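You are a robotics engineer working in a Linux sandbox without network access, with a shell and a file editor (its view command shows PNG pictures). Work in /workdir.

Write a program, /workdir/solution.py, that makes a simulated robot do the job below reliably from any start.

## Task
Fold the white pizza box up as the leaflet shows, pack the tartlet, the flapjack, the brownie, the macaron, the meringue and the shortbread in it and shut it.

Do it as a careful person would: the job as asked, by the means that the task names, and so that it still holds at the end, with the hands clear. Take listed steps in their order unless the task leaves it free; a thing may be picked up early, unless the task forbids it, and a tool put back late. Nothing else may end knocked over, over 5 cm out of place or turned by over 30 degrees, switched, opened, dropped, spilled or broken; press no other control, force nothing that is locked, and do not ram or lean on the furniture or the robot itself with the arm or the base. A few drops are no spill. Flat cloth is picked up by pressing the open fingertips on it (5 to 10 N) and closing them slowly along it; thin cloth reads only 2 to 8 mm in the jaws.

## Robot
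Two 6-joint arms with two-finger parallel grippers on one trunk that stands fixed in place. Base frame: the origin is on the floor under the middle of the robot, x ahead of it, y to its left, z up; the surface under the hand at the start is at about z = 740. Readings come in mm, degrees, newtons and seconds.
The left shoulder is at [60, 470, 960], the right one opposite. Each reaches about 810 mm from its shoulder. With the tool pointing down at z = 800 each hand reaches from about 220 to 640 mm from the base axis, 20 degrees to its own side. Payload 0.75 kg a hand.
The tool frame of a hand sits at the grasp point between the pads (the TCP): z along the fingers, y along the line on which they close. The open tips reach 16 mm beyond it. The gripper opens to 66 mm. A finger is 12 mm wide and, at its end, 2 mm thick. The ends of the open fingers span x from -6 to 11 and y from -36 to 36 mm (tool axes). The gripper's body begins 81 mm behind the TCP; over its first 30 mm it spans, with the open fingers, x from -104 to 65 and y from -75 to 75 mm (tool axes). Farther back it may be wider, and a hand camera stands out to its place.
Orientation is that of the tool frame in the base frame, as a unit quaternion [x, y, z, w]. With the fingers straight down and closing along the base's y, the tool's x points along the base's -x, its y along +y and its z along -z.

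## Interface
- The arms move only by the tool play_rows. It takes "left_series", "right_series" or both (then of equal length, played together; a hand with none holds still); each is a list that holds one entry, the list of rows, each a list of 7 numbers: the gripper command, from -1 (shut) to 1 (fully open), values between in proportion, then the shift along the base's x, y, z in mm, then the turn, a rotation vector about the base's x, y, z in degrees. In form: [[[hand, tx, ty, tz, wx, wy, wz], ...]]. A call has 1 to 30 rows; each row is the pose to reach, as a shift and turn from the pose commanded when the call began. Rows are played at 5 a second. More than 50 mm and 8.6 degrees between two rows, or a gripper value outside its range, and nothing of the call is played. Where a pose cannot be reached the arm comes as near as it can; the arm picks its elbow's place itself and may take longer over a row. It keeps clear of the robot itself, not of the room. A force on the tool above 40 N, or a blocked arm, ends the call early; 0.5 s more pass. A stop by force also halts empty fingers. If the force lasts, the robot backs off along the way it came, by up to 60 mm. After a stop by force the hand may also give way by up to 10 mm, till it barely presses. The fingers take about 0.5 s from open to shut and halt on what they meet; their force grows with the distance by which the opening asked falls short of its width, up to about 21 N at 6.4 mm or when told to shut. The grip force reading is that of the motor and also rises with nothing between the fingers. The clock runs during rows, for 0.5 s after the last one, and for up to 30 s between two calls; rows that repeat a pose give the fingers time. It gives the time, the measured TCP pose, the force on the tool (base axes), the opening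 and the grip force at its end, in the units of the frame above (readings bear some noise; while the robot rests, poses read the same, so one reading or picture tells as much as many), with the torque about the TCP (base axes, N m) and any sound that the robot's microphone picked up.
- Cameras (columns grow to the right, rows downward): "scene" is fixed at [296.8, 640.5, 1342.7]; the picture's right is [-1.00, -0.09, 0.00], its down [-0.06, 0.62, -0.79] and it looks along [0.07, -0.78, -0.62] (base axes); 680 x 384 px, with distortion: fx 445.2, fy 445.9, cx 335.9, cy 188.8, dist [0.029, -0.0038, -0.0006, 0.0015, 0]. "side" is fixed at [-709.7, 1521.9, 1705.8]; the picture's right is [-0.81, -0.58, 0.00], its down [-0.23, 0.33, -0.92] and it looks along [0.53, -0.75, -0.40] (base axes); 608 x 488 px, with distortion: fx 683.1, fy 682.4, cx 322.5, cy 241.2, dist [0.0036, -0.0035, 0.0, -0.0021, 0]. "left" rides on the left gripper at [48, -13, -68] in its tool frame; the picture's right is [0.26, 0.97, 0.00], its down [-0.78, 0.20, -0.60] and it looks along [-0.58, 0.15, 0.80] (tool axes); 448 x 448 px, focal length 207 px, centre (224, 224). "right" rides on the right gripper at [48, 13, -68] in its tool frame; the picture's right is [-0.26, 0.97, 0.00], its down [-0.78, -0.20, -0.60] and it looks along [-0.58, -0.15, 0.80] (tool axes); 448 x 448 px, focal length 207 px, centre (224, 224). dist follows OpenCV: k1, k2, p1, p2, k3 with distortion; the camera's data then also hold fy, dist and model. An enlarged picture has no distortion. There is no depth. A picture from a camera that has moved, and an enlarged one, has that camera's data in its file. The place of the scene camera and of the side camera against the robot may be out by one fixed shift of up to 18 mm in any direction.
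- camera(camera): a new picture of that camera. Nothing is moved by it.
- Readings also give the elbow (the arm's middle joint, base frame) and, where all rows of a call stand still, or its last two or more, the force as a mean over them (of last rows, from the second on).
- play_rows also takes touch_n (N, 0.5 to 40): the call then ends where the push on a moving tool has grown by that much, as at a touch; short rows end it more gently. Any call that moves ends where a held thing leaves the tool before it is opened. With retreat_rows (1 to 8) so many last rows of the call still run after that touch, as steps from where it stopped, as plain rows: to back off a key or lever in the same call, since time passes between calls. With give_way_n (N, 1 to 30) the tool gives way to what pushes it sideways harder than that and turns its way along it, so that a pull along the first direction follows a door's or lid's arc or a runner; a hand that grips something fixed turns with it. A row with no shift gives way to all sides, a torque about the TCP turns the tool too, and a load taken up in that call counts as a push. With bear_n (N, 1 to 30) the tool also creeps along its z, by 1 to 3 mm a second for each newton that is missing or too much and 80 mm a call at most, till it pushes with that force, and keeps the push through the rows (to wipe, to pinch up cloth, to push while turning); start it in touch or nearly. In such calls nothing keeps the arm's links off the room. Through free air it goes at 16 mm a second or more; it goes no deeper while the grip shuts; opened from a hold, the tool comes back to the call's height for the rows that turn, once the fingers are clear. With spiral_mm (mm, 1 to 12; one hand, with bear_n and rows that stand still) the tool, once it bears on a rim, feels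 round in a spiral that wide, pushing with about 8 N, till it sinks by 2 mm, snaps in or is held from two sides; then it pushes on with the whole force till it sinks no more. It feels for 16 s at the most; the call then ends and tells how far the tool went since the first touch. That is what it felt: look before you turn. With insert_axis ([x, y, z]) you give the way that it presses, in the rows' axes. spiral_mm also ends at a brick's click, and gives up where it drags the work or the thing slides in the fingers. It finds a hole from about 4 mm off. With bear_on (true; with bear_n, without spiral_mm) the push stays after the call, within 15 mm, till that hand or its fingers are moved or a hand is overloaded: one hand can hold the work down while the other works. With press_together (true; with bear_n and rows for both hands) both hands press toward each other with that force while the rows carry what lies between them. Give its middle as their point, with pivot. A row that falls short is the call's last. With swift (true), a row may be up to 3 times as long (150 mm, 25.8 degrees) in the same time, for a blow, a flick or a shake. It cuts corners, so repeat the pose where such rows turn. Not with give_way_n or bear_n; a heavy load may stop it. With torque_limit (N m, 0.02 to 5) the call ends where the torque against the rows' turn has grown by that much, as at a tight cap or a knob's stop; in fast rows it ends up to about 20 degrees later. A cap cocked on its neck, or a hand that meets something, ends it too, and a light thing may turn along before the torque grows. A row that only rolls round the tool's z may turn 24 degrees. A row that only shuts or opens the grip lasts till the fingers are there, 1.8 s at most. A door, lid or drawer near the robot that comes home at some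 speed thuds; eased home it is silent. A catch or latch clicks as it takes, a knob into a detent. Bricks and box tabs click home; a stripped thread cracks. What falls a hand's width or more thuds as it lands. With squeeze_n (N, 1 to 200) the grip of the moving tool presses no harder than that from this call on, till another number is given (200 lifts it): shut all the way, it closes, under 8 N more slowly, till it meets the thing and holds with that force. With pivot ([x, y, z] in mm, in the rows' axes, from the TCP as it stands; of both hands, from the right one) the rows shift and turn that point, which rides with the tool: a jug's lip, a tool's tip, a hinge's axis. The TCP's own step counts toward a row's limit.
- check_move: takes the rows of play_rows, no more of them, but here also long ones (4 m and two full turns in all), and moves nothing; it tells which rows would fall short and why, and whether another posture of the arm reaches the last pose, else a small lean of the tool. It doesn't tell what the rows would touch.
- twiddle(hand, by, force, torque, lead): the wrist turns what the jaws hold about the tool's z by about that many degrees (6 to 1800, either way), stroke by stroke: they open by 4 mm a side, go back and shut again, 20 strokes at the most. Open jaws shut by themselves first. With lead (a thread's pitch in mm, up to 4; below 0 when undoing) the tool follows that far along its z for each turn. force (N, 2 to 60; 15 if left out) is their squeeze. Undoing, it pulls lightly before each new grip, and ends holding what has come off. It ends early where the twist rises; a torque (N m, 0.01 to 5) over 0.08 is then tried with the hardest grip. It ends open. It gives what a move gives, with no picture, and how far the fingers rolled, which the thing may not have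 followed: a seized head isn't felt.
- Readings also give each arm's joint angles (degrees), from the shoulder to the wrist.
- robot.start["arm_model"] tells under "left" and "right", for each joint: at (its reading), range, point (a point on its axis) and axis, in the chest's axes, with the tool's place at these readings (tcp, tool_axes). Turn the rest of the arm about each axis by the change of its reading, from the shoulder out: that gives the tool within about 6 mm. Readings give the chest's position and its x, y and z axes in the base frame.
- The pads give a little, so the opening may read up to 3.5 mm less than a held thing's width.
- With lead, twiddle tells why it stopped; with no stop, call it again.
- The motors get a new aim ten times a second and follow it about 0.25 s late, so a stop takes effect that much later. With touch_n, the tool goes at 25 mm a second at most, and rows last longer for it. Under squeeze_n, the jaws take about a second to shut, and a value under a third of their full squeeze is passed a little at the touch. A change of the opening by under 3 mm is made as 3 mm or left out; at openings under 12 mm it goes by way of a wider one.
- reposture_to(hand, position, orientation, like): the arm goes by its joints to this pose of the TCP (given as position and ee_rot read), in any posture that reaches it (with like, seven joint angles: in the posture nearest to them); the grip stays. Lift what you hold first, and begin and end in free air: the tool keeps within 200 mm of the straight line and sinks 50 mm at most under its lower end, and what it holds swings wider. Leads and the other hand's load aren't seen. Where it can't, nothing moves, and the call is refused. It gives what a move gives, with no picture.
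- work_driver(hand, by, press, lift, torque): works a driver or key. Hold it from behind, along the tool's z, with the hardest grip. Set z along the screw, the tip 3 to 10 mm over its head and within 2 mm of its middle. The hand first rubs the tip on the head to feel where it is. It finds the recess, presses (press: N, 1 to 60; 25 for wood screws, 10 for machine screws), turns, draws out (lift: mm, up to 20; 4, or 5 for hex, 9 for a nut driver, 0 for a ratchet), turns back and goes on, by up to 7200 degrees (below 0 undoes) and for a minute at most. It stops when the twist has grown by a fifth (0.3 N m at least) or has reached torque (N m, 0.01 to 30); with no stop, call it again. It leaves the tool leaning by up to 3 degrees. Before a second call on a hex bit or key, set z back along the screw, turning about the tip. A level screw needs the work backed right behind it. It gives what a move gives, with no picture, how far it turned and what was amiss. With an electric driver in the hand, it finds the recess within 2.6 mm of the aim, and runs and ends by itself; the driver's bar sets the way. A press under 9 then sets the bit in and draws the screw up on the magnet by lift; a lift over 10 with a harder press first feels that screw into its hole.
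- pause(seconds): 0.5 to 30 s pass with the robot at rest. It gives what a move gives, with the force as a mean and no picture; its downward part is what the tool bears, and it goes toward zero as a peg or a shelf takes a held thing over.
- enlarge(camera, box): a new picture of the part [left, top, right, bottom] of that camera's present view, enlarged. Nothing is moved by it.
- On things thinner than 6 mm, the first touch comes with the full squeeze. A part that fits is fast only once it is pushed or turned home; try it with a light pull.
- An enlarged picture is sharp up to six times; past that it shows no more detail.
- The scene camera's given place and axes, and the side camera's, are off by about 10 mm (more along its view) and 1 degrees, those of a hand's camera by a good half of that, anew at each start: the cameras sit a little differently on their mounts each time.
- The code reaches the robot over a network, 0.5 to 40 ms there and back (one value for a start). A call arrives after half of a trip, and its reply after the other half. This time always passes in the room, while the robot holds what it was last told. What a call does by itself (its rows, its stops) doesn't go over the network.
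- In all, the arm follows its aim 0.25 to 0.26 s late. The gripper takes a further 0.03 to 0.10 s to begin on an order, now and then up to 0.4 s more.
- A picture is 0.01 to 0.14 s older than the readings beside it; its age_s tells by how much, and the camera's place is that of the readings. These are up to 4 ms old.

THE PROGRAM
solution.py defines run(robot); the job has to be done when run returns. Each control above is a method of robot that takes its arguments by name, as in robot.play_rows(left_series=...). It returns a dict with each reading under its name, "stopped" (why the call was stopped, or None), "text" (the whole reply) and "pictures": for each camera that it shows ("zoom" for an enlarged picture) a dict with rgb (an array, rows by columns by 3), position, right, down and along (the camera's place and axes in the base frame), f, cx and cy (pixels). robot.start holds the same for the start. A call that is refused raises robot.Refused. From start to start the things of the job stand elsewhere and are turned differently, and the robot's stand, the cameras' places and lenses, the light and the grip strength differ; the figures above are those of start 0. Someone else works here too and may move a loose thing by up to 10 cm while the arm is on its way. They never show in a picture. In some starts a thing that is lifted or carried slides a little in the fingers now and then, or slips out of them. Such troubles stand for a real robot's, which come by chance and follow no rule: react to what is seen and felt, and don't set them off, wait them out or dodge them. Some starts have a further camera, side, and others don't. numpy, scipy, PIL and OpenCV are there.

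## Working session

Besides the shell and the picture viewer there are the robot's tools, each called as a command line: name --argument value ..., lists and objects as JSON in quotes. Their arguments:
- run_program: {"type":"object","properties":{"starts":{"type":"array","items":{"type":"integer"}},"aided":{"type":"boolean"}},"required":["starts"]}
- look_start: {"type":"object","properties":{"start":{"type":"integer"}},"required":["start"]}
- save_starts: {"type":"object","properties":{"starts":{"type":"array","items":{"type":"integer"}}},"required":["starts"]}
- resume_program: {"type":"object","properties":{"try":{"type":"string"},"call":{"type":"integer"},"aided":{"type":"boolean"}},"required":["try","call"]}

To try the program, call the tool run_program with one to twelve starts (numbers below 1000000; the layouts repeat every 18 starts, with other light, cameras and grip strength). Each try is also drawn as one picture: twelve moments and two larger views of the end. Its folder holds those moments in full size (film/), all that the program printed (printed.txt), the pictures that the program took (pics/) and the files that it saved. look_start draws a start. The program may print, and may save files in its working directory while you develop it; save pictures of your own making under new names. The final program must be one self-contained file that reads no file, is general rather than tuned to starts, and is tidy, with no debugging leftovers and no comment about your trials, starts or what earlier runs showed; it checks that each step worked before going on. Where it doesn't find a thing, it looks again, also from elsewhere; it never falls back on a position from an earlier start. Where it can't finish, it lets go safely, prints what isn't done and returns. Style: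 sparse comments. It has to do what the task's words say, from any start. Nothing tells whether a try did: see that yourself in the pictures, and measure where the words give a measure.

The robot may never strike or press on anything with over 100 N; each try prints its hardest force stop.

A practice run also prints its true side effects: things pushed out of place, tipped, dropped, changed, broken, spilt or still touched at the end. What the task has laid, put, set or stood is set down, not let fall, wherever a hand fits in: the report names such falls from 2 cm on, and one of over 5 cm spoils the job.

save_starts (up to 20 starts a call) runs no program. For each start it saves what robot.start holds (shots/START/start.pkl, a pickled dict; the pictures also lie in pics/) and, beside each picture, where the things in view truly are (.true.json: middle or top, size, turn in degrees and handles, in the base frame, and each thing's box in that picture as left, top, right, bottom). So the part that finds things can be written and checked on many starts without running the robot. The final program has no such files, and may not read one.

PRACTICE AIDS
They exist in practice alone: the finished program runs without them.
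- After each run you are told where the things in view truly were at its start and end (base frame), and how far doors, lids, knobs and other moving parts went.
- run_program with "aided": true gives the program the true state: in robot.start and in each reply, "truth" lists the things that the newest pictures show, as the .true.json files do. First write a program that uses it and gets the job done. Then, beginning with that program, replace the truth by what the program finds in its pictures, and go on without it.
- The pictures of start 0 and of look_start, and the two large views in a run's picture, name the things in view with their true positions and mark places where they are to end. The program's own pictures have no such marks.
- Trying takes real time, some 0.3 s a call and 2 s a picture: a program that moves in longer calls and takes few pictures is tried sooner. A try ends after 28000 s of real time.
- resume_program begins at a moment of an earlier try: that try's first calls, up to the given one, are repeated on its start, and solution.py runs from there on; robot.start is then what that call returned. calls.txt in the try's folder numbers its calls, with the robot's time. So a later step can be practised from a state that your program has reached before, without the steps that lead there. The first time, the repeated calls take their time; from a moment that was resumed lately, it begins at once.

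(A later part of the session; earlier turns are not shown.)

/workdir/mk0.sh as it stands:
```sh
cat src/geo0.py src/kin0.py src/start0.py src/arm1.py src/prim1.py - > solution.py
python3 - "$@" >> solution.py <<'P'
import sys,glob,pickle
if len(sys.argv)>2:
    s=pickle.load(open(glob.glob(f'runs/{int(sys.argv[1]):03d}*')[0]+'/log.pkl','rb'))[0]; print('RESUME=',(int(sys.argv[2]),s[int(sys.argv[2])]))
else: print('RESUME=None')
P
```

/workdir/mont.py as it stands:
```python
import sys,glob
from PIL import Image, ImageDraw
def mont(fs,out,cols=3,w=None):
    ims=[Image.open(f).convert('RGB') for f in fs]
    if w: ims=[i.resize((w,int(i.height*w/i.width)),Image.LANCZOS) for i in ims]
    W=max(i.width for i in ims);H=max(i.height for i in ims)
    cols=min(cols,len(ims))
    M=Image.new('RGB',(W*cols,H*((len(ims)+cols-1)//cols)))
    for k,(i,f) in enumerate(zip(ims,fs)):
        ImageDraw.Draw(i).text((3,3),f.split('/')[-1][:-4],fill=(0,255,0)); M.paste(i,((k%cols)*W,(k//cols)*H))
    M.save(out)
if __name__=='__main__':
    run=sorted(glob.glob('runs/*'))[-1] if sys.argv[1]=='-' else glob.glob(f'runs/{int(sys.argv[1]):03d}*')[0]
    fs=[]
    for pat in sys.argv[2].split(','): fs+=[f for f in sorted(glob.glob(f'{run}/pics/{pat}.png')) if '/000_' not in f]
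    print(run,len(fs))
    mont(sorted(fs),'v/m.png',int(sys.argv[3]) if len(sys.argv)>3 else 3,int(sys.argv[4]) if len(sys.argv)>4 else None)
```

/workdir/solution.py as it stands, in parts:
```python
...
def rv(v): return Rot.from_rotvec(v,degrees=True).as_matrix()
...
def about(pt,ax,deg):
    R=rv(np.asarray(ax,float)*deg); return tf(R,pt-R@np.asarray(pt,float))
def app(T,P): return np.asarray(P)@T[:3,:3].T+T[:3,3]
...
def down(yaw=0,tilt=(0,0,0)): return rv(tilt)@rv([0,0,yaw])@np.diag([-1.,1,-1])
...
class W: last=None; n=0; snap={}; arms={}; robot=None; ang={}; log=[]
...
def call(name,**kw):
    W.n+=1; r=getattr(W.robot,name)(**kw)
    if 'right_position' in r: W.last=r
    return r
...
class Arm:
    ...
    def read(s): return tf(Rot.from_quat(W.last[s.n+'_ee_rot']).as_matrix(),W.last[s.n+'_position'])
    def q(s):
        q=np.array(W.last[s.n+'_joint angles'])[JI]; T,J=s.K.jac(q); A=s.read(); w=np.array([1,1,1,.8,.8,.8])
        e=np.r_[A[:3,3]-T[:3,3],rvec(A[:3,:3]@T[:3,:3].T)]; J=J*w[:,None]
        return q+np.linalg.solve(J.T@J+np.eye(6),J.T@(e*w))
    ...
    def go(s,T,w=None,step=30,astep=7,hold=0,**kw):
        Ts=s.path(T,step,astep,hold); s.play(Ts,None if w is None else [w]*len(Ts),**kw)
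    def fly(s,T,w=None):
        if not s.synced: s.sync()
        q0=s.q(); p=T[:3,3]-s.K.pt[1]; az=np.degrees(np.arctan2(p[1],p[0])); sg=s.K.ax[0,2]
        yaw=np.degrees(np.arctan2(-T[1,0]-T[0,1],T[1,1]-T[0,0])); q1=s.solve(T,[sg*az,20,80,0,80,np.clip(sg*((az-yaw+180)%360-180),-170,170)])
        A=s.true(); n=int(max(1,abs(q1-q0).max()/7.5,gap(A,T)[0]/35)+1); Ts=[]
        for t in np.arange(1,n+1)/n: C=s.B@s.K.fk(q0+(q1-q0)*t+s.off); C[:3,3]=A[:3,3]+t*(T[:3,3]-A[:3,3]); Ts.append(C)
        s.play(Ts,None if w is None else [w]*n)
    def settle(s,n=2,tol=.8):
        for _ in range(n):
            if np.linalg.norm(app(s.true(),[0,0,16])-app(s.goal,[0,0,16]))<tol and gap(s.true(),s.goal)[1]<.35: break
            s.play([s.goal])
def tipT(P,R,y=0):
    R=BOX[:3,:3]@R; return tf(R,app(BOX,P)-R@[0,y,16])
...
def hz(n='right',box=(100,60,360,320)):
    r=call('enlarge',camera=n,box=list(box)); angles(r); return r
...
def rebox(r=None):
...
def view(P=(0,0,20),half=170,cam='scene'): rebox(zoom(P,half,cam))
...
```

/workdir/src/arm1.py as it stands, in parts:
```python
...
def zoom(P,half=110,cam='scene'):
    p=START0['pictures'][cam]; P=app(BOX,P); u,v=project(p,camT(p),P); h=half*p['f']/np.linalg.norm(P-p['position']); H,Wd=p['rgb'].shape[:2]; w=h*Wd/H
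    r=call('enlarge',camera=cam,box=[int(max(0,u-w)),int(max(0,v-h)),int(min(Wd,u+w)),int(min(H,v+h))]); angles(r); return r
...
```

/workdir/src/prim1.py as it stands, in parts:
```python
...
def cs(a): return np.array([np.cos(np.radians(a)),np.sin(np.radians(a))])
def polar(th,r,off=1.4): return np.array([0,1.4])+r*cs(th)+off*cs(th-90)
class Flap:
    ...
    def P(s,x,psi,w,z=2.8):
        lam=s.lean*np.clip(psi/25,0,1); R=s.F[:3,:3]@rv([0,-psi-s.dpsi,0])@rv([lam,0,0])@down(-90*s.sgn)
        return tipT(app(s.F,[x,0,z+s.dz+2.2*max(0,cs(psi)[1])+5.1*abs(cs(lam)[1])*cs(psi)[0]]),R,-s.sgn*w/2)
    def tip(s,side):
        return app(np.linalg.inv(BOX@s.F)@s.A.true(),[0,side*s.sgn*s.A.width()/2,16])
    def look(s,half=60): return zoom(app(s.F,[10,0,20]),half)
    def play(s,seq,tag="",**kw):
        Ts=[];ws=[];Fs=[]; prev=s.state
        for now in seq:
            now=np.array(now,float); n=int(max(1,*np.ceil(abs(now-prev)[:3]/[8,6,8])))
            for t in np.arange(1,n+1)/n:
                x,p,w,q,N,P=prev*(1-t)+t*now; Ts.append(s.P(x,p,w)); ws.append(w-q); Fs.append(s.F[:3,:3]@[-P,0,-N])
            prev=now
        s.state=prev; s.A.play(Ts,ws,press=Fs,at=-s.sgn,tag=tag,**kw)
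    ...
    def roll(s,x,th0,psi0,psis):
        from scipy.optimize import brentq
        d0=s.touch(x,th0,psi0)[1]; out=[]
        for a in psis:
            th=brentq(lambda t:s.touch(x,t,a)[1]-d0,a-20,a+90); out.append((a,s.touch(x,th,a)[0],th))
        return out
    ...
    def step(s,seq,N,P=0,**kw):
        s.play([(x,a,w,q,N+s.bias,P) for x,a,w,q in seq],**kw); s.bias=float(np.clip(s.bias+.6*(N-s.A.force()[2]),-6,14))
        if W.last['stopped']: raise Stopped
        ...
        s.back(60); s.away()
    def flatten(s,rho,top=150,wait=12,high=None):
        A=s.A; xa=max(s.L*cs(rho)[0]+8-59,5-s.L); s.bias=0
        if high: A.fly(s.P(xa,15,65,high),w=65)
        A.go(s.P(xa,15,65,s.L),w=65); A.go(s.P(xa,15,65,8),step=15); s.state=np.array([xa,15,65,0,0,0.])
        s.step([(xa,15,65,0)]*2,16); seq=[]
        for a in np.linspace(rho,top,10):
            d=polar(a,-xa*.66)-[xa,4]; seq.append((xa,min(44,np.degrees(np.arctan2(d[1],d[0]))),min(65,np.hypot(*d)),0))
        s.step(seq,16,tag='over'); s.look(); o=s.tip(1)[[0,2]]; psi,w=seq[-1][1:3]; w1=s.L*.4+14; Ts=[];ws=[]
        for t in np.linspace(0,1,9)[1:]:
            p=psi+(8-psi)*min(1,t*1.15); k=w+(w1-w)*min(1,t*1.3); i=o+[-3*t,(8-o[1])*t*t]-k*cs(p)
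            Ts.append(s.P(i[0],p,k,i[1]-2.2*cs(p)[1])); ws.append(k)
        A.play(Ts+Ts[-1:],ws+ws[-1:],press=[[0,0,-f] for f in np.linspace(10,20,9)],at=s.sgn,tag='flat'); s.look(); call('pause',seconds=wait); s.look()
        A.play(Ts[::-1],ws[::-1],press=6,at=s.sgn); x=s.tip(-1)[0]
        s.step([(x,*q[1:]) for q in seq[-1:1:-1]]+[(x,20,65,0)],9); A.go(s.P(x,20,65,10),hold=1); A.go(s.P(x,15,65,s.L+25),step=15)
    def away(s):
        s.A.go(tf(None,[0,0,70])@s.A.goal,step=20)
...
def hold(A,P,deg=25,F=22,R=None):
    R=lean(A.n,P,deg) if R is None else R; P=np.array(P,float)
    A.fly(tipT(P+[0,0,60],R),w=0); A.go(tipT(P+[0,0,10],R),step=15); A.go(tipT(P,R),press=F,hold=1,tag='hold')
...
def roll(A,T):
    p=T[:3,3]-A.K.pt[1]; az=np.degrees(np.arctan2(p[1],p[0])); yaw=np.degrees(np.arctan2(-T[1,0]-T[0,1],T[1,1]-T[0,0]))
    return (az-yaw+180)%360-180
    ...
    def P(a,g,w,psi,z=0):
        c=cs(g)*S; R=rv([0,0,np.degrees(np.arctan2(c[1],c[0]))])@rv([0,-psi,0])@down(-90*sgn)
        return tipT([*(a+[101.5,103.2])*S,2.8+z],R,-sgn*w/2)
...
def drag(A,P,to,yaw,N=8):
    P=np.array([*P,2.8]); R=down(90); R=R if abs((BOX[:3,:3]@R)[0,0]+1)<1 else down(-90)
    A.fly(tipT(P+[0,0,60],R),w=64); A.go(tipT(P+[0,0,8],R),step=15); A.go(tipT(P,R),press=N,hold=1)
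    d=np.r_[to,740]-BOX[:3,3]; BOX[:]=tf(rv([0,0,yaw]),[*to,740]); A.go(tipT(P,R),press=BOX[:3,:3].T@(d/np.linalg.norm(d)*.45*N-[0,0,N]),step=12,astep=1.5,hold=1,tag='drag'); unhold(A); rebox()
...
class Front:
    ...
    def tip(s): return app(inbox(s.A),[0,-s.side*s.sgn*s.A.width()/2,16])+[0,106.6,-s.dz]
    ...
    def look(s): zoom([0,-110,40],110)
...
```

View /workdir/v/lay.png

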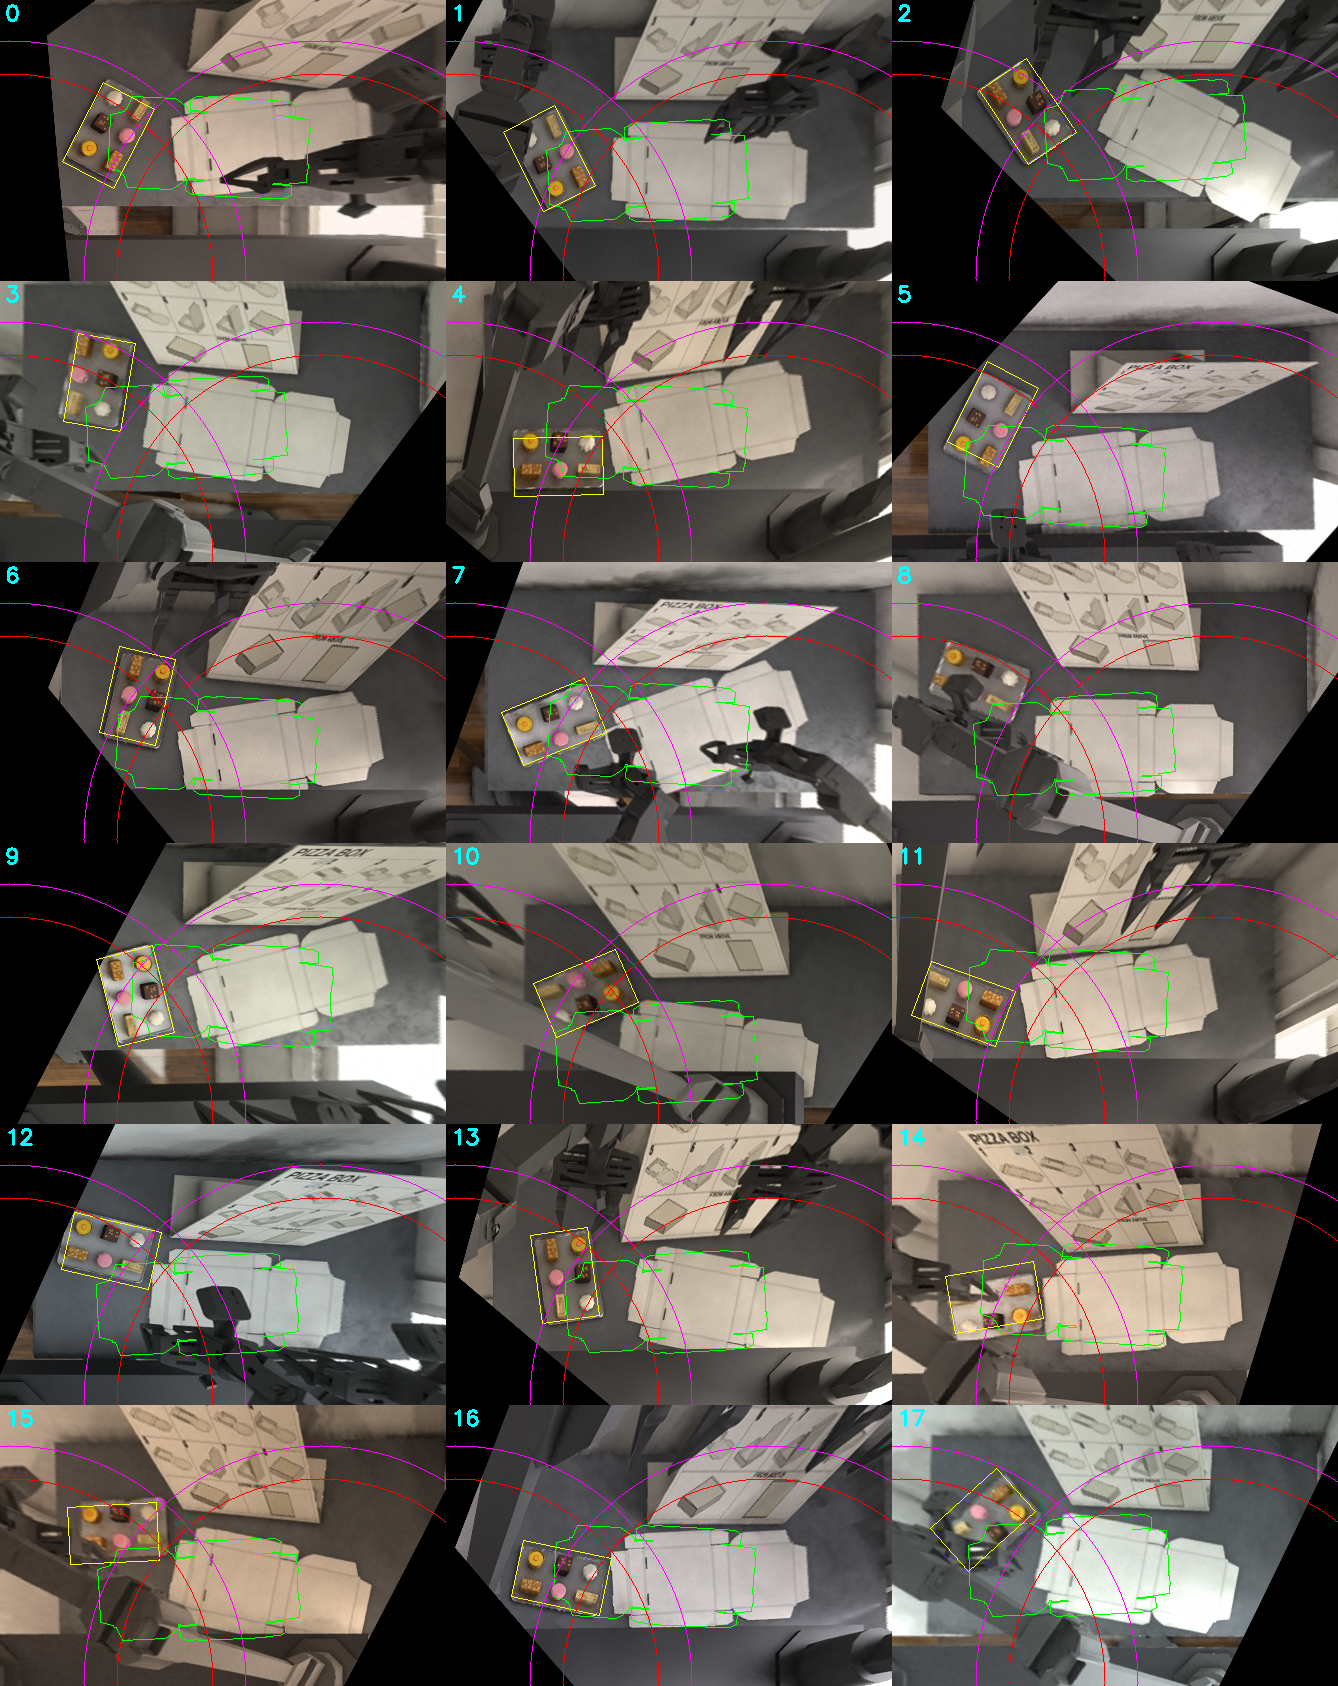

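```bash
cd /workdir; python3 - <<'E'
s=open('src/prim1.py').read()
a=s.index('    def flatten'); b=s.index('    def away')
s=s[:a]+'''    def flatten(s,rho,top=166,wait=12,high=None,N=23):
        A=s.A; xa=max(s.L*cs(rho)[0]+7-60,-s.L-12); s.bias=2
        if high: A.fly(s.P(xa,15,65,high),w=65)
        A.go(s.P(xa,15,65,s.L),w=65); A.go(s.P(xa,15,65,8),step=15); s.state=np.array([xa,15,65,0,0,0.])
        s.step([(xa,15,65,0)]*2,N); seq=[]
        for a in np.linspace(rho,top,12):
            for r in np.arange(s.L-8,8,-1):
                d=polar(a,r)-[xa,4]; psi=np.degrees(np.arctan2(d[1],d[0]))
                if psi<38 and np.hypot(*d)>14: break
            seq.append((xa,psi,min(65,np.hypot(*d)),0))
        for k in range(0,12,3): s.step(seq[k:k+3],N,tag='over'); s.look()
        call('pause',seconds=wait); s.look(); x=s.tip(-1)[0]
        s.step([(x,*q[1:]) for q in seq[-1:1:-1]]+[(x,20,65,0)],12); A.go(s.P(x,20,65,10),hold=1); A.go(s.P(x,15,65,s.L+25),step=15)
'''+s[b:]
open('src/prim1.py','w').write(s)
E
python3 -c "import pickle;print(sorted(pickle.load(open('runs/060_start0/log.pkl','rb'))[0])[-3:])"; sh mk0.sh 60 720 <<'E'
def main(R,L):
    drag(R,(0,200),(415,-85),178,16); view((0,200,20),250)
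    f=Flap(R,'left lid wing',(-98.3,270),180,39.1,-1,lean=-15)
    f.flatten(W.ang['left lid wing'],high=70,wait=4); view((0,200,20),250); print(W.last['right_joint angles'])
E
grep -v RESUME= solution.py | tail -1
```

```text
[718, 719, 720]
    f.flatten(W.ang['left lid wing'],high=70,wait=4); view((0,200,20),250); print(W.last['right_joint angles'])
```

resume_program --try "060_start0" --call 720 --aided true

```text
start 0: the program ran to its end; ended at 1024 s after 26 calls; force stops 0; side effects: none; picture: runs/061_start0/film.png
truly, at the start (base frame, mm): white pizza box middle [452.0, -228.0, 741.0], turned -175.0 degrees; tartlet middle [434.0, 248.0, 753.0], turned -114.0 degrees; white pizza box inside top [452.0, -230.0, 743.0], turned -175.0 degrees; flapjack middle [395.0, 176.0, 753.0], turned -30.0 degrees; brownie middle [510.0, 208.0, 754.0], turned -123.0 degrees; macaron middle [471.0, 135.0, 754.0], turned -111.0 degrees; meringue middle [586.0, 167.0, 754.0], turned -25.0 degrees; shortbread middle [547.0, 95.0, 752.0], turned -32.0 degrees; white pizza box right front ear middle [315.0, -108.0, 741.0], turned to -0.0 degrees (shut 90.0, open 0.0); white pizza box right side middle [327.0, -240.0, 741.0], turned to 0.0 degrees (shut 90.0, open 0.0); white pizza box front wall middle [440.0, -98.0, 741.0], turned to -0.0 degrees (shut 90.0, open 0.0); small baking tray middle [490.0, 171.0, 744.0], turned -118.0 degrees; white pizza box wall top middle [437.0, -70.0, 741.0], turned to 0.0 degrees (shut 90.0, open 0.0); white pizza box inner wall middle [435.0, -44.0, 741.0], turned to 0.0 degrees (shut 90.0, open 0.0); white pizza box right back ear middle [339.0, -369.0, 741.0], turned to 0.0 degrees (shut 90.0, open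 0.0); white pizza box left front ear middle [564.0, -84.0, 741.0], turned to -0.0 degrees (shut 90.0, open 0.0)
truly, at the end (base frame, mm): white pizza box middle [422.0, -86.0, 742.0], turned 175.0 degrees; tartlet middle [434.0, 248.0, 753.0], turned -114.0 degrees; white pizza box inside top [422.0, -87.0, 743.0], turned 175.0 degrees; flapjack middle [395.0, 176.0, 753.0], turned -30.0 degrees; brownie middle [510.0, 208.0, 754.0], turned -123.0 degrees; macaron middle [471.0, 135.0, 754.0], turned -111.0 degrees; meringue middle [586.0, 167.0, 754.0], turned -25.0 degrees; shortbread middle [547.0, 95.0, 752.0], turned -32.0 degrees; white pizza box left lid wing middle [494.0, -353.0, 760.0], turned to 96.1 degrees (shut 90.0, open 0.0); white pizza box lid middle [399.0, -341.0, 741.0], turned to 0.1 degrees (shut 90.0, open 0.0); white pizza box lid flap middle [390.0, -448.0, 760.0], turned to 70.9 degrees (shut 90.0, open 0.0); white pizza box left back ear middle [489.0, -206.0, 766.0], turned to 67.2 degrees (shut 90.0, open 0.0); white pizza box back wall middle [410.0, -216.0, 742.0], turned to -0.1 degrees (shut 90.0, open 0.0); white pizza box right lid wing middle [304.0, -336.0, 760.0], turned to 94.1 degrees (shut 90.0, open 0.0); white pizza box right back ear middle [335.0, -192.0, 766.0], turned to 68.4 degrees (shut 90.0, open 0.0); box leaflet middle [740.0, -283.0, 873.0], turned -98.0 degrees
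truly, parts that move: white pizza box right front ear turns from 90 (shut) to 0 (open) degrees: -0 at the start, -0 to -0 on the way, -0 at the end; white pizza box right side turns from 90 (shut) to 0 (open) degrees: 0 at the start, 0 to 88.7 on the way, 88.7 at the end; white pizza box front wall turns from 90 (shut) to 0 (open) degrees: -0 at the start, -0 to -0 on the way, -0 at the end; white pizza box wall top turns from 90 (shut) to 0 (open) degrees: 0 at the start, 0 to 0 on the way, 0 at the end; white pizza box inner wall turns from 90 (shut) to 0 (open) degrees: 0 at the start, 0 to 0 on the way, 0 at the end; white pizza box right back ear turns from 90 (shut) to 0 (open) degrees: 0 at the start, 0 to 68.4 on the way, 68.4 at the end; white pizza box left front ear turns from 90 (shut) to 0 (open) degrees: -0 at the start, -0 to -0 on the way, -0 at the end; white pizza box lid flap turns from 90 (shut) to 0 (open) degrees: 71 at the start, 70.9 to 71 on the way, 70.9 at the end
#724 r drag [  0 203   3] e [0.5 3.1 0.2] 0.4 F [ 9  0 14] w 63.0 0.3 
    {}
    box [422. -86.] 174.9 4
    {}
    box [422. -86.] 174.9 4
#733 r over [-77 270  18] e [ 2.3  0.3 -0.9] 1.3 F [ 0  0 18] w 50.2 0.2 
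    {'left lid wing': 101.0}
#735 r over [-71 270  16] e [ 2.3  0.1 -0.8] 0.7 F [-2 -1 22] w 36.5 0.1 
    {'left lid wing': 121.2}
#737 r over [-68 270  12] e [ 0.7  0.  -1.1] 0.4 F [-1  1 24] w 25.0 0.1 
    {'left lid wing': 141.4}
#739 r over [-66 270   7] e [-1.2 -0.5 -0.1] 0.6 F [-1  0 16] w 15.4 0.0 
    {'left lid wing': 164.5}
    {}
    {'left lid wing': 96.1}
    box [422.1 -86. ] 174.9 3
[19.0, 24.2, 0.0, 104.7, -17.3, 46.2, -50.6]
```

```bash
cd /workdir; python3 -c "import pickle;print(sorted(pickle.load(open('runs/061_start0/log.pkl','rb'))[0])[-3:])"; cat >> src/prim1.py <<'E'
X=np.array([1.,0,0])
def lidT(a4,a5): return about([0,106.4,1.4],X,a4)@about([0,154.6,1.4],X,a5)
def flapT(a4,a5,a6): return lidT(a4,a5)@about([0,357.4,1.4],X,a6)
E
sh mk0.sh 61 746 <<'E'
def main(R,L):
    big=lambda:view((0,100,90),230)
    Rl=rv([0,12,0])@rv([30,0,0])@down(-90); Rl=Rl if abs(roll(L,tipT([0,0,0],Rl)))<90 else Rl@rv([0,0,180]); print('roll',roll(L,tipT([0,0,0],Rl)))
    hold(L,(10,10,5),F=18,R=Rl)
    a6=W.ang['lid flap']
    def G(a,d=357.4+20): return tipT(app(flapT(a,0,a6),[0,d,1.4]),rv([a+a6-90,0,0])@down(0))
    print('roll',roll(R,G(0)))
    R.fly(G(0,440),w=30); R.go(G(0),step=15); R.settle(); R.play([G(0)]*4,[0]*4,tag='pinch',squeeze_n=10)
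    for a in (15,30,45,55):
        R.play([G(t) for t in np.linspace(a-12,a,5)],tag='lift'); big()
    R.play([G(t) for t in np.linspace(52,25,8)],tag='back'); R.play([G(25)]*3,[30]*3,squeeze_n=200); R.go(G(25,440),step=15); big()
E
grep -v RESUME= solution.py | tail -1
```

```text
[744, 745, 746]
    R.play([G(t) for t in np.linspace(52,25,8)],tag='back'); R.play([G(25)]*3,[30]*3,squeeze_n=200); R.go(G(25,440),step=15); big()
```

resume_program --try "061_start0" --call 746 --aided true

```text
start 0: the program ran to its end; ended at 1048 s after 20 calls; force stops 0; side effects: tb box is still touched; picture: runs/062_start0/film.png
truly, at the start (base frame, mm): white pizza box middle [452.0, -228.0, 741.0], turned -175.0 degrees; tartlet middle [434.0, 248.0, 753.0], turned -114.0 degrees; white pizza box inside top [452.0, -230.0, 743.0], turned -175.0 degrees; flapjack middle [395.0, 176.0, 753.0], turned -30.0 degrees; brownie middle [510.0, 208.0, 754.0], turned -123.0 degrees; macaron middle [471.0, 135.0, 754.0], turned -111.0 degrees; meringue middle [586.0, 167.0, 754.0], turned -25.0 degrees; shortbread middle [547.0, 95.0, 752.0], turned -32.0 degrees; white pizza box right front ear middle [315.0, -108.0, 741.0], turned to -0.0 degrees (shut 90.0, open 0.0); white pizza box right side middle [327.0, -240.0, 741.0], turned to 0.0 degrees (shut 90.0, open 0.0); white pizza box front wall middle [440.0, -98.0, 741.0], turned to -0.0 degrees (shut 90.0, open 0.0); small baking tray middle [490.0, 171.0, 744.0], turned -118.0 degrees; white pizza box wall top middle [437.0, -70.0, 741.0], turned to 0.0 degrees (shut 90.0, open 0.0); white pizza box inner wall middle [435.0, -44.0, 741.0], turned to 0.0 degrees (shut 90.0, open 0.0); white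 pizza box right back ear middle [339.0, -369.0, 741.0], turned to 0.0 degrees (shut 90.0, open 0.0); white pizza box left front ear middle [564.0, -84.0, 741.0], turned to -0.0 degrees (shut 90.0, open 0.0)
truly, at the end (base frame, mm): white pizza box middle [422.0, -86.0, 741.0], turned 175.0 degrees; tartlet middle [434.0, 248.0, 753.0], turned -114.0 degrees; white pizza box inside top [422.0, -88.0, 743.0], turned 175.0 degrees; flapjack middle [395.0, 176.0, 753.0], turned -30.0 degrees; brownie middle [510.0, 208.0, 754.0], turned -123.0 degrees; macaron middle [471.0, 135.0, 754.0], turned -111.0 degrees; meringue middle [586.0, 167.0, 754.0], turned -25.0 degrees; shortbread middle [547.0, 95.0, 752.0], turned -32.0 degrees; white pizza box right side middle [321.0, -77.0, 766.0], turned to 88.7 degrees (shut 90.0, open 0.0); white pizza box inner wall middle [431.0, 13.0, 767.0], turned to 99.7 degrees (shut 90.0, open 0.0); white pizza box front wall middle [432.0, 20.0, 766.0], turned to 89.5 degrees (shut 90.0, open 0.0); white pizza box wall top middle [431.0, 17.0, 790.0], turned to 79.3 degrees (shut 90.0, open 0.0); white pizza box left side middle [524.0, -95.0, 766.0], turned to 88.7 degrees (shut 90.0, open 0.0); white pizza box right back ear middle [336.0, -192.0, 766.0], turned to 68.4 degrees (shut 90.0, open 0.0); white pizza box back wall middle [411.0, -216.0, 742.0], turned to 0.2 degrees (shut 90.0, open 0.0); white pizza box left back ear middle [489.0, -206.0, 766.0], turned to 67.2 degrees (shut 90.0, open 0.0)
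truly, parts that move: white pizza box right front ear turns from 90 (shut) to 0 (open) degrees: -0 at the start, -0 to -0 on the way, -0 at the end; white pizza box right side turns from 90 (shut) to 0 (open) degrees: 0 at the start, 0 to 88.7 on the way, 88.7 at the end; white pizza box front wall turns from 90 (shut) to 0 (open) degrees: -0 at the start, -0 to 89.5 on the way, 89.5 at the end; white pizza box wall top turns from 90 (shut) to 0 (open) degrees: 0 at the start, 0 to 79.3 on the way, 79.3 at the end; white pizza box inner wall turns from 90 (shut) to 0 (open) degrees: 0 at the start, 0 to 99.7 on the way, 99.7 at the end; white pizza box right back ear turns from 90 (shut) to 0 (open) degrees: 0 at the start, 0 to 68.4 on the way, 68.4 at the end; white pizza box left front ear turns from 90 (shut) to 0 (open) degrees: -0 at the start, -0 to 89.6 on the way, 89.6 at the end; white pizza box left lid wing turns from 90 (shut) to 0 (open) degrees: 70.5 at the start, 70.4 to 164.5 on the way, 96.1 at the end
roll 41.6747895019181
#749 l hold [11  8  4] e [ 1.5 -1.6 -1.2] 0.8 F [ 5 -7 19] w 0.0 16.4 
roll -172.02822675569803
UNREACHABLE right 28.3
UNREACHABLE right 6.3
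UNREACHABLE right 12.7
UNREACHABLE right 19.2
UNREACHABLE right 25.8
UNREACHABLE right 32.5
UNREACHABLE right 32.5
UNREACHABLE right 32.5
UNREACHABLE right 32.5
UNREACHABLE right 32.5
UNREACHABLE right 32.5
UNREACHABLE right 32.5
#754 r pinch [  6 377  69] e [ 5.7 12.9 49.1] 30.5 F [-1  0  1] w 0.0 10.6 
UNREACHABLE right 26.3
UNREACHABLE right 20.0
UNREACHABLE right 13.6
UNREACHABLE right 7.4
UNREACHABLE right 1.5
#755 r lift [  8 374  83] e [ 7.6 23.3 -3.4] 24.2 F [ 0  0 -2] w 0.0 10.2 
    {'inner wall': 99.7, 'wall top': 79.3}
    box [422. -86.] 175.0 5
#757 r lift [  0 343 146] e [-0.1 22.7 -0.1] 23.7 F [ 2  1 -1] w 0.0 10.1 
    {}
    box [422. -86.] 175.0 5
#759 r lift [  4 300 195] e [ 4.  25.  -1.9] 23.2 F [2 2 0] w 0.0 10.1 
    {}
    box [422. -86.] 175.0 5
#761 r lift [  4 262 220] e [ 4.5 23.2 -3. ] 23.2 F [ 3  1 -1] w 0.0 10.2 
    {}
    box [422.2 -86. ] 174.9 5
#763 r back [ 10 361 119] e [ 9.6 28.8 -8.2] 24.8 F [-1  1  0] w 0.0 10.5 
    {}
    box [422.2 -86. ] 174.9 5
```

```bash
cd /workdir; sh mk0.sh 61 746 <<'E'
def main(R,L):
    big=lambda:view((0,100,90),230)
    Rl=rv([0,12,0])@rv([30,0,0])@down(-90)
    hold(L,(10,10,5),F=18,R=Rl)
    a6=W.ang['lid flap']
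    def G(a,d=357.4+20): return tipT(app(flapT(a,0,a6),[0,d,1.4]),rv([a+a6-90,0,0])@down(180))
    R.fly(G(0,440),w=30); R.go(G(0),step=15); R.settle(); R.play([G(0)]*4,[0]*4,tag='pinch',squeeze_n=10)
    for a in (15,30,45,58):
        R.play([G(t) for t in np.linspace(a-12,a,5)],tag='lift'); big()
    R.play([G(t) for t in np.linspace(54,30,8)],tag='back'); R.play([G(30)]*3,[30]*3,squeeze_n=200); R.go(G(30,440),step=15); big()
E
grep -v RESUME= solution.py | tail -1
```

```text
    R.play([G(t) for t in np.linspace(54,30,8)],tag='back'); R.play([G(30)]*3,[30]*3,squeeze_n=200); R.go(G(30,440),step=15); big()
```

resume_program --try "061_start0" --call 746 --aided true

```text
start 0: the program ran to its end; ended at 1053 s after 20 calls; force stops 0; side effects: tb box is still touched; picture: runs/063_start0/film.png
truly, at the start (base frame, mm): white pizza box middle [452.0, -228.0, 741.0], turned -175.0 degrees; tartlet middle [434.0, 248.0, 753.0], turned -114.0 degrees; white pizza box inside top [452.0, -230.0, 743.0], turned -175.0 degrees; flapjack middle [395.0, 176.0, 753.0], turned -30.0 degrees; brownie middle [510.0, 208.0, 754.0], turned -123.0 degrees; macaron middle [471.0, 135.0, 754.0], turned -111.0 degrees; meringue middle [586.0, 167.0, 754.0], turned -25.0 degrees; shortbread middle [547.0, 95.0, 752.0], turned -32.0 degrees; white pizza box right front ear middle [315.0, -108.0, 741.0], turned to -0.0 degrees (shut 90.0, open 0.0); white pizza box right side middle [327.0, -240.0, 741.0], turned to 0.0 degrees (shut 90.0, open 0.0); white pizza box front wall middle [440.0, -98.0, 741.0], turned to -0.0 degrees (shut 90.0, open 0.0); small baking tray middle [490.0, 171.0, 744.0], turned -118.0 degrees; white pizza box wall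 top middle [437.0, -70.0, 741.0], turned to 0.0 degrees (shut 90.0, open 0.0); white pizza box inner wall middle [435.0, -44.0, 741.0], turned to 0.0 degrees (shut 90.0, open 0.0); white pizza box right back ear middle [339.0, -369.0, 741.0], turned to 0.0 degrees (shut 90.0, open 0.0); white pizza box left front ear middle [564.0, -84.0, 741.0], turned to -0.0 degrees (shut 90.0, open 0.0)
truly, at the end (base frame, mm): white pizza box middle [424.0, -89.0, 741.0], turned 176.0 degrees; tartlet middle [434.0, 248.0, 753.0], turned -114.0 degrees; white pizza box inside top [424.0, -90.0, 743.0], turned 176.0 degrees; flapjack middle [395.0, 176.0, 753.0], turned -30.0 degrees; brownie middle [510.0, 208.0, 754.0], turned -123.0 degrees; macaron middle [471.0, 135.0, 754.0], turned -111.0 degrees; meringue middle [586.0, 167.0, 754.0], turned -25.0 degrees; shortbread middle [547.0, 95.0, 752.0], turned -32.0 degrees; white pizza box right side middle [322.0, -81.0, 766.0], turned to 88.6 degrees (shut 90.0, open 0.0); white pizza box inner wall middle [431.0, 11.0, 767.0], turned to 99.7 degrees (shut 90.0, open 0.0); white pizza box front wall middle [431.0, 18.0, 766.0], turned to 89.5 degrees (shut 90.0, open 0.0); white pizza box wall top middle [431.0, 15.0, 790.0], turned to 79.3 degrees (shut 90.0, open 0.0); white pizza box left side middle [525.0, -96.0, 766.0], turned to 88.5 degrees (shut 90.0, open 0.0); white pizza box right back ear middle [339.0, -195.0, 766.0], turned to 69.1 degrees (shut 90.0, open 0.0); white pizza box back wall middle [414.0, -219.0, 741.0], turned to 0.0 degrees (shut 90.0, open 0.0); white pizza box left back ear middle [492.0, -207.0, 766.0], turned to 68.2 degrees (shut 90.0, open 0.0)
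truly, parts that move: white pizza box right front ear turns from 90 (shut) to 0 (open) degrees: -0 at the start, -0 to -0 on the way, -0 at the end; white pizza box right side turns from 90 (shut) to 0 (open) degrees: 0 at the start, 0 to 88.7 on the way, 88.6 at the end; white pizza box front wall turns from 90 (shut) to 0 (open) degrees: -0 at the start, -0 to 89.5 on the way, 89.5 at the end; white pizza box wall top turns from 90 (shut) to 0 (open) degrees: 0 at the start, 0 to 79.3 on the way, 79.3 at the end; white pizza box inner wall turns from 90 (shut) to 0 (open) degrees: 0 at the start, 0 to 99.7 on the way, 99.7 at the end; white pizza box right back ear turns from 90 (shut) to 0 (open) degrees: 0 at the start, 0 to 69.1 on the way, 69.1 at the end; white pizza box left front ear turns from 90 (shut) to 0 (open) degrees: -0 at the start, -0 to 89.9 on the way, 89.9 at the end; white pizza box left lid wing turns from 90 (shut) to 0 (open) degrees: 96.1 at the start, 96.1 to 96.1 on the way, 96.1 at the end
#749 l hold [12  7  1] e [ 1.9 -2.9 -4.5] 0.8 F [ 4 -6 20] w 0.0 16.4 
#754 r pinch [  2 363  20] e [ 1.6 -0.6 -0.5] 0.4 F [1 1 2] w 2.2 20.3 
#755 r lift [  2 350  84] e [ 1.9 -0.1 -2.2] 0.3 F [ 0  0 -3] w 2.2 11.4 
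    {'lid flap': 69.4, 'inner wall': 99.7, 'wall top': 79.3, 'lid': 7.3}
    box [422.4 -86. ] 174.9 5
#757 r lift [  2 316 146] e [ 2.2 -4.4 -0.3] 0.3 F [ 4  0 -3] w 2.2 11.4 
    {'lid flap': 64.7, 'left side': 88.5, 'lid': 25.5}
    box [422.6 -86.4] 175.0 5
#759 r lift [  2 269 193] e [ 1.7 -6.6 -4.3] 0.8 F [ 3 -2 -6] w 2.9 10.8 
    {'lid flap': 55.9, 'right side': 88.5, 'lid': 42.7, 'right back ear': 68.7}
    box [423.  -87.2] 175.2 5
#761 r lift [ -1 225 227] e [-1.  -1.4 -3.2] 0.7 F [ 3  1 -9] w 3.8 11.2 
    {'lid flap': 52.8, 'lid': 52.8, 'right back ear': 69.0} ('tilt', 3)
    box [424.1 -88.4] 175.8 5
#763 r back [  4 316 144] e [ 3.6 -4.1 -2.7] 0.8 F [-1 -2 -1] w 2.6 8.2 
    {'right side': 88.6, 'left side': 88.5, 'left front ear': 89.9}
    box [423.6 -88.6] 175.9 5
```

```bash
cd /workdir; python3 -c "
from mont import mont;import glob
f=sorted(glob.glob('runs/063_start0/pics/*zoom.png'));print(len(f))
mont(f[-5:]+[sorted(glob.glob('runs/063_start0/film/*'))[-1]],'v/m.png',3,500)"; ls runs/063_start0/ runs/063_start0/film | head -40
```

```text
6
runs/063_start0/:
calls.txt
film
film.png
log.pkl
pics
printed.txt
solution.py

runs/063_start0/film:
00_1024s.png
01_1024s.png
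02_1024s.png
03_1024s.png
04_1024s.png
05_1024s.png
06_1053s.png
07_1053s.png
08_1053s.png
09_1053s.png
10_1053s.png
11_1053s.png
```

View /workdir/v/m.png

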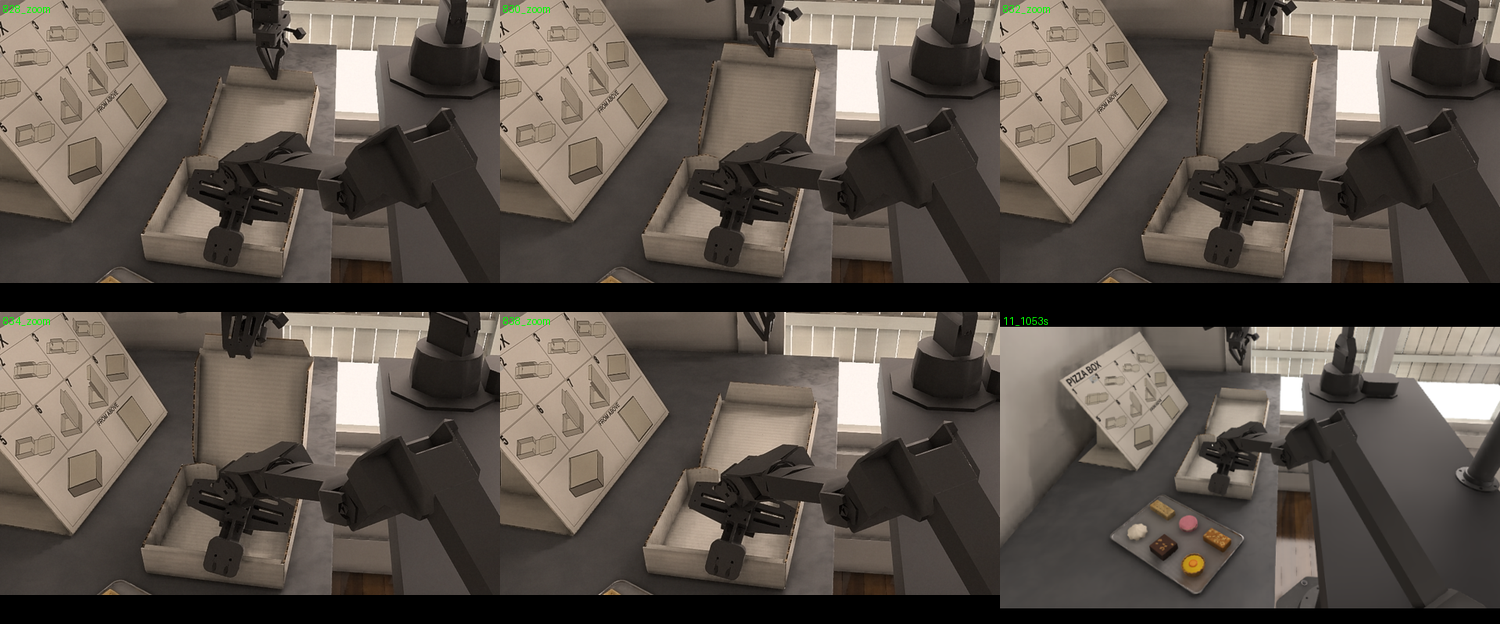

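```bash
cd /workdir; cat >> src/prim1.py <<'E'
def ear3(A,sx,sy,wait=10,N=20,top=165,lam=18):
    S=np.array([sx,sy]); a=np.array([-30,-56.])
    def P(t,z=0):
        d=t-a; w=np.hypot(*d); c=d/w*S; R=rv([0,0,np.degrees(np.arctan2(c[1],c[0]))])@rv([0,-np.degrees(5/w),0])@rv([-lam*sx*sy,0,0])@down(-90*sgn)
        return tipT([*(a+[101.5,103.2])*S,2.8+z+5*cs(lam)[1]],R,-sgn*w/2),min(w,66)
    def tip(th,r):
        n=cs(th); p=r*cs(th+90); c=(p-a)/np.hypot(*(p-a)); return p+n*(1.4+5.1*abs(c[0]*n[1]-c[1]*n[0]))
    sgn=1; sgn=1 if abs(roll(A,P(tip(120,30))[0]))<90 else -1
    t0=np.array([-13,8.]); A.fly(P(t0,70)[0],w=66); A.go(P(t0,8)[0],step=15); A.go(P(t0)[0],press=N,at=-sgn,hold=1)
    pts=[(t0+tip(90,22))/2]+[tip(t,np.interp(t,[90,120],[22,32])) for t in np.linspace(90,top,12)]
    Ts,ws=zip(*map(P,pts+pts[-1:])); A.play(Ts,ws,press=N,at=-sgn,tag='ear3'); zoom([sx*90,sy*100,20],80); call('pause',seconds=wait)
    Ts,ws=zip(*map(P,pts[::-1]+[t0])); A.play(Ts,ws,press=N/2,at=-sgn); A.go(P(t0,8)[0]); A.go(P(t0,70)[0],step=20)
E
sh mk0.sh 61 746 <<'E'
def main(R,L):
    big=lambda:view((0,100,90),230)
    ear3(R,1,1); big(); ear3(R,-1,1); big()
E
grep -v RESUME= solution.py | tail -1
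```

```text
    ear3(R,1,1); big(); ear3(R,-1,1); big()
```

resume_program --try "061_start0" --call 746 --aided true

```text
start 0: the program ran to its end; ended at 1073 s after 20 calls; force stops 2, the hardest at 50 N; side effects: none; picture: runs/064_start0/film.png
truly, at the start (base frame, mm): white pizza box middle [452.0, -228.0, 741.0], turned -175.0 degrees; tartlet middle [434.0, 248.0, 753.0], turned -114.0 degrees; white pizza box inside top [452.0, -230.0, 743.0], turned -175.0 degrees; flapjack middle [395.0, 176.0, 753.0], turned -30.0 degrees; brownie middle [510.0, 208.0, 754.0], turned -123.0 degrees; macaron middle [471.0, 135.0, 754.0], turned -111.0 degrees; meringue middle [586.0, 167.0, 754.0], turned -25.0 degrees; shortbread middle [547.0, 95.0, 752.0], turned -32.0 degrees; white pizza box right front ear middle [315.0, -108.0, 741.0], turned to -0.0 degrees (shut 90.0, open 0.0); white pizza box right side middle [327.0, -240.0, 741.0], turned to 0.0 degrees (shut 90.0, open 0.0); white pizza box front wall middle [440.0, -98.0, 741.0], turned to -0.0 degrees (shut 90.0, open 0.0); small baking tray middle [490.0, 171.0, 744.0], turned -118.0 degrees; white pizza box wall top middle [437.0, -70.0, 741.0], turned to 0.0 degrees (shut 90.0, open 0.0); white pizza box inner wall middle [435.0, -44.0, 741.0], turned to 0.0 degrees (shut 90.0, open 0.0); white pizza box right back ear middle [339.0, -369.0, 741.0], turned to 0.0 degrees (shut 90.0, open 0.0); white pizza box left front ear middle [564.0, -84.0, 741.0], turned to -0.0 degrees (shut 90.0, open 0.0)
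truly, at the end (base frame, mm): white pizza box middle [433.0, -81.0, 742.0], turned 175.0 degrees; tartlet middle [434.0, 248.0, 753.0], turned -114.0 degrees; white pizza box inside top [433.0, -83.0, 743.0], turned 175.0 degrees; flapjack middle [395.0, 176.0, 753.0], turned -30.0 degrees; brownie middle [510.0, 208.0, 754.0], turned -123.0 degrees; macaron middle [471.0, 135.0, 754.0], turned -111.0 degrees; meringue middle [586.0, 167.0, 754.0], turned -25.0 degrees; shortbread middle [547.0, 95.0, 752.0], turned -32.0 degrees; white pizza box left back ear middle [499.0, -203.0, 765.0], turned to 62.6 degrees (shut 90.0, open 0.0); white pizza box left side middle [534.0, -91.0, 766.0], turned to 90.8 degrees (shut 90.0, open 0.0); white pizza box back wall middle [421.0, -211.0, 742.0], turned to -0.0 degrees (shut 90.0, open 0.0); white pizza box right back ear middle [349.0, -171.0, 766.0], turned to 103.0 degrees (shut 90.0, open 0.0); white pizza box left lid wing middle [504.0, -348.0, 760.0], turned to 96.0 degrees (shut 90.0, open 0.0); white pizza box right side middle [331.0, -72.0, 766.0], turned to 88.7 degrees (shut 90.0, open 0.0); white pizza box wall top middle [443.0, 22.0, 790.0], turned to 79.3 degrees (shut 90.0, open 0.0); white pizza box lid middle [409.0, -336.0, 741.0], turned to 0.0 degrees (shut 90.0, open 0.0)
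truly, parts that move: white pizza box right front ear turns from 90 (shut) to 0 (open) degrees: -0 at the start, -0 to -0 on the way, -0 at the end; white pizza box right side turns from 90 (shut) to 0 (open) degrees: 0 at the start, 0 to 88.7 on the way, 88.7 at the end; white pizza box front wall turns from 90 (shut) to 0 (open) degrees: -0 at the start, -0 to 89.5 on the way, 89.5 at the end; white pizza box wall top turns from 90 (shut) to 0 (open) degrees: 0 at the start, 0 to 79.3 on the way, 79.3 at the end; white pizza box inner wall turns from 90 (shut) to 0 (open) degrees: 0 at the start, 0 to 99.7 on the way, 99.7 at the end; white pizza box right back ear turns from 90 (shut) to 0 (open) degrees: 0 at the start, 0 to 172 on the way, 103 at the end; white pizza box left front ear turns from 90 (shut) to 0 (open) degrees: -0 at the start, -0 to 89.6 on the way, 89.6 at the end; white pizza box left lid wing turns from 90 (shut) to 0 (open) degrees: 96.1 at the start, 96 to 96.1 on the way, 96 at the end
#750 r ear3 [79 64  6] e [-0.4  3.7 -0.5] 1.4 F [ 0  2 17] w 31.0 0.3 
    {'right back ear': 172.0, 'inner wall': 99.7, 'wall top': 79.3}
    {'right back ear': 103.1}
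    box [423.3 -82.2] 174.6 5
#759 r  [-86  69  48] e [ -6.4 -10.2  41. ] 3.2 F [0 0 4] w 65.6 0.3 stopped in row 2 (right hand): the force on the tool passed its limit 
#760 r ear3 [-88  64  48] e [-8.7  3.8 41.7] 19.2 F [-1 -2  4] w 60.2 0.9 stopped in row 4 (right hand): the force on the tool passed its limit 
    {'left back ear': 95.1, 'left side': 91.6}
    {'left back ear': 62.6, 'left side': 90.8}
    box [433.  -81.3] 174.6 4
```

```bash
cd /workdir; python3 - <<'E'
s=open('src/prim1.py').read()
a=s.index('def ear3')
s=s[:a]+'''def ear3(A,sx,sy,rest,wait=10,N=20,top=152,lam=10):
    S=np.array([sx,sy]); t0=12*cs(rest+90)+9*cs(rest); u=-28; a=np.array([u,max(-56,t0[1]-np.sqrt(65**2-(t0[0]-u)**2))])
    def P(t,z=0):
        d=t-a; w=np.hypot(*d); c=d/w*S; R=rv([0,0,np.degrees(np.arctan2(c[1],c[0]))])@rv([0,-min(7,np.degrees(5/w)),0])@rv([-lam*sx*sy,0,0])@down(-90*sgn)
        return tipT([*(a+[101.5,103.2])*S,2.8+z+5*cs(lam)[1]],R,-sgn*w/2),min(w,66)
    def tip(th,r):
        n=cs(th); p=r*cs(th+90); c=(p-a)/np.hypot(*(p-a)); return p+n*(1.4+8*abs(c[0]*n[1]-c[1]*n[0]))
    sgn=1; sgn=1 if abs(roll(A,P(tip(120,30))[0]))<90 else -1
    print('anchor',a)
    A.fly(P(t0,70)[0],w=65); A.go(P(t0,8)[0],step=15); A.go(P(t0)[0],press=N,at=-sgn,hold=1)
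    pts=[tip(t,np.interp(t,[rest,120],[14,28])) for t in np.linspace(rest,top,14)]
    Ts,ws=zip(*map(P,pts+pts[-1:])); A.play(Ts,ws,press=N,at=-sgn,tag='ear3'); zoom([sx*90,sy*100,20],80); call('pause',seconds=wait)
    Ts,ws=zip(*map(P,pts[:3:-1]+[t0])); A.play(Ts,ws,press=N/2,at=-sgn); A.go(P(t0,8)[0]); A.go(P(t0,70)[0],step=20)
'''
open('src/prim1.py','w').write(s)
E
python3 -c "import pickle;print(sorted(pickle.load(open('runs/064_start0/log.pkl','rb'))[0])[:12])";sh mk0.sh 64 756 <<'E'
def main(R,L):
    big=lambda:view((0,100,90),230)
    ear3(R,-1,1,67); big()
    Rl=rv([0,12,0])@rv([30,0,0])@down(-90)
    hold(L,(10,20,5),F=20,R=Rl)
    a6=W.ang['lid flap']
    def G(a,d=357.4+20): return tipT(app(flapT(a,0,a6),[0,d,1.4]),rv([a+a6-90,0,0])@down(180))
    R.fly(G(0,440),w=30); R.go(G(0),step=15); R.settle(); R.play([G(0)]*4,[0]*4,tag='pinch',squeeze_n=10)
    for a in (15,30,45,58):
        R.play([G(t) for t in np.linspace(a-12,a,5)],tag='lift'); hz(); rebox()
    R.play([G(t) for t in np.linspace(54,30,8)],tag='back'); R.play([G(30)]*3,[30]*3,squeeze_n=200); R.go(G(30,440),step=15); hz(); big()
E
grep -v RESUME= solution.py | tail -1
```

```text
[747, 748, 749, 750, 753, 754, 755, 756, 757, 758, 759, 760]
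    R.play([G(t) for t in np.linspace(54,30,8)],tag='back'); R.play([G(30)]*3,[30]*3,squeeze_n=200); R.go(G(30,440),step=15); hz(); big()
```

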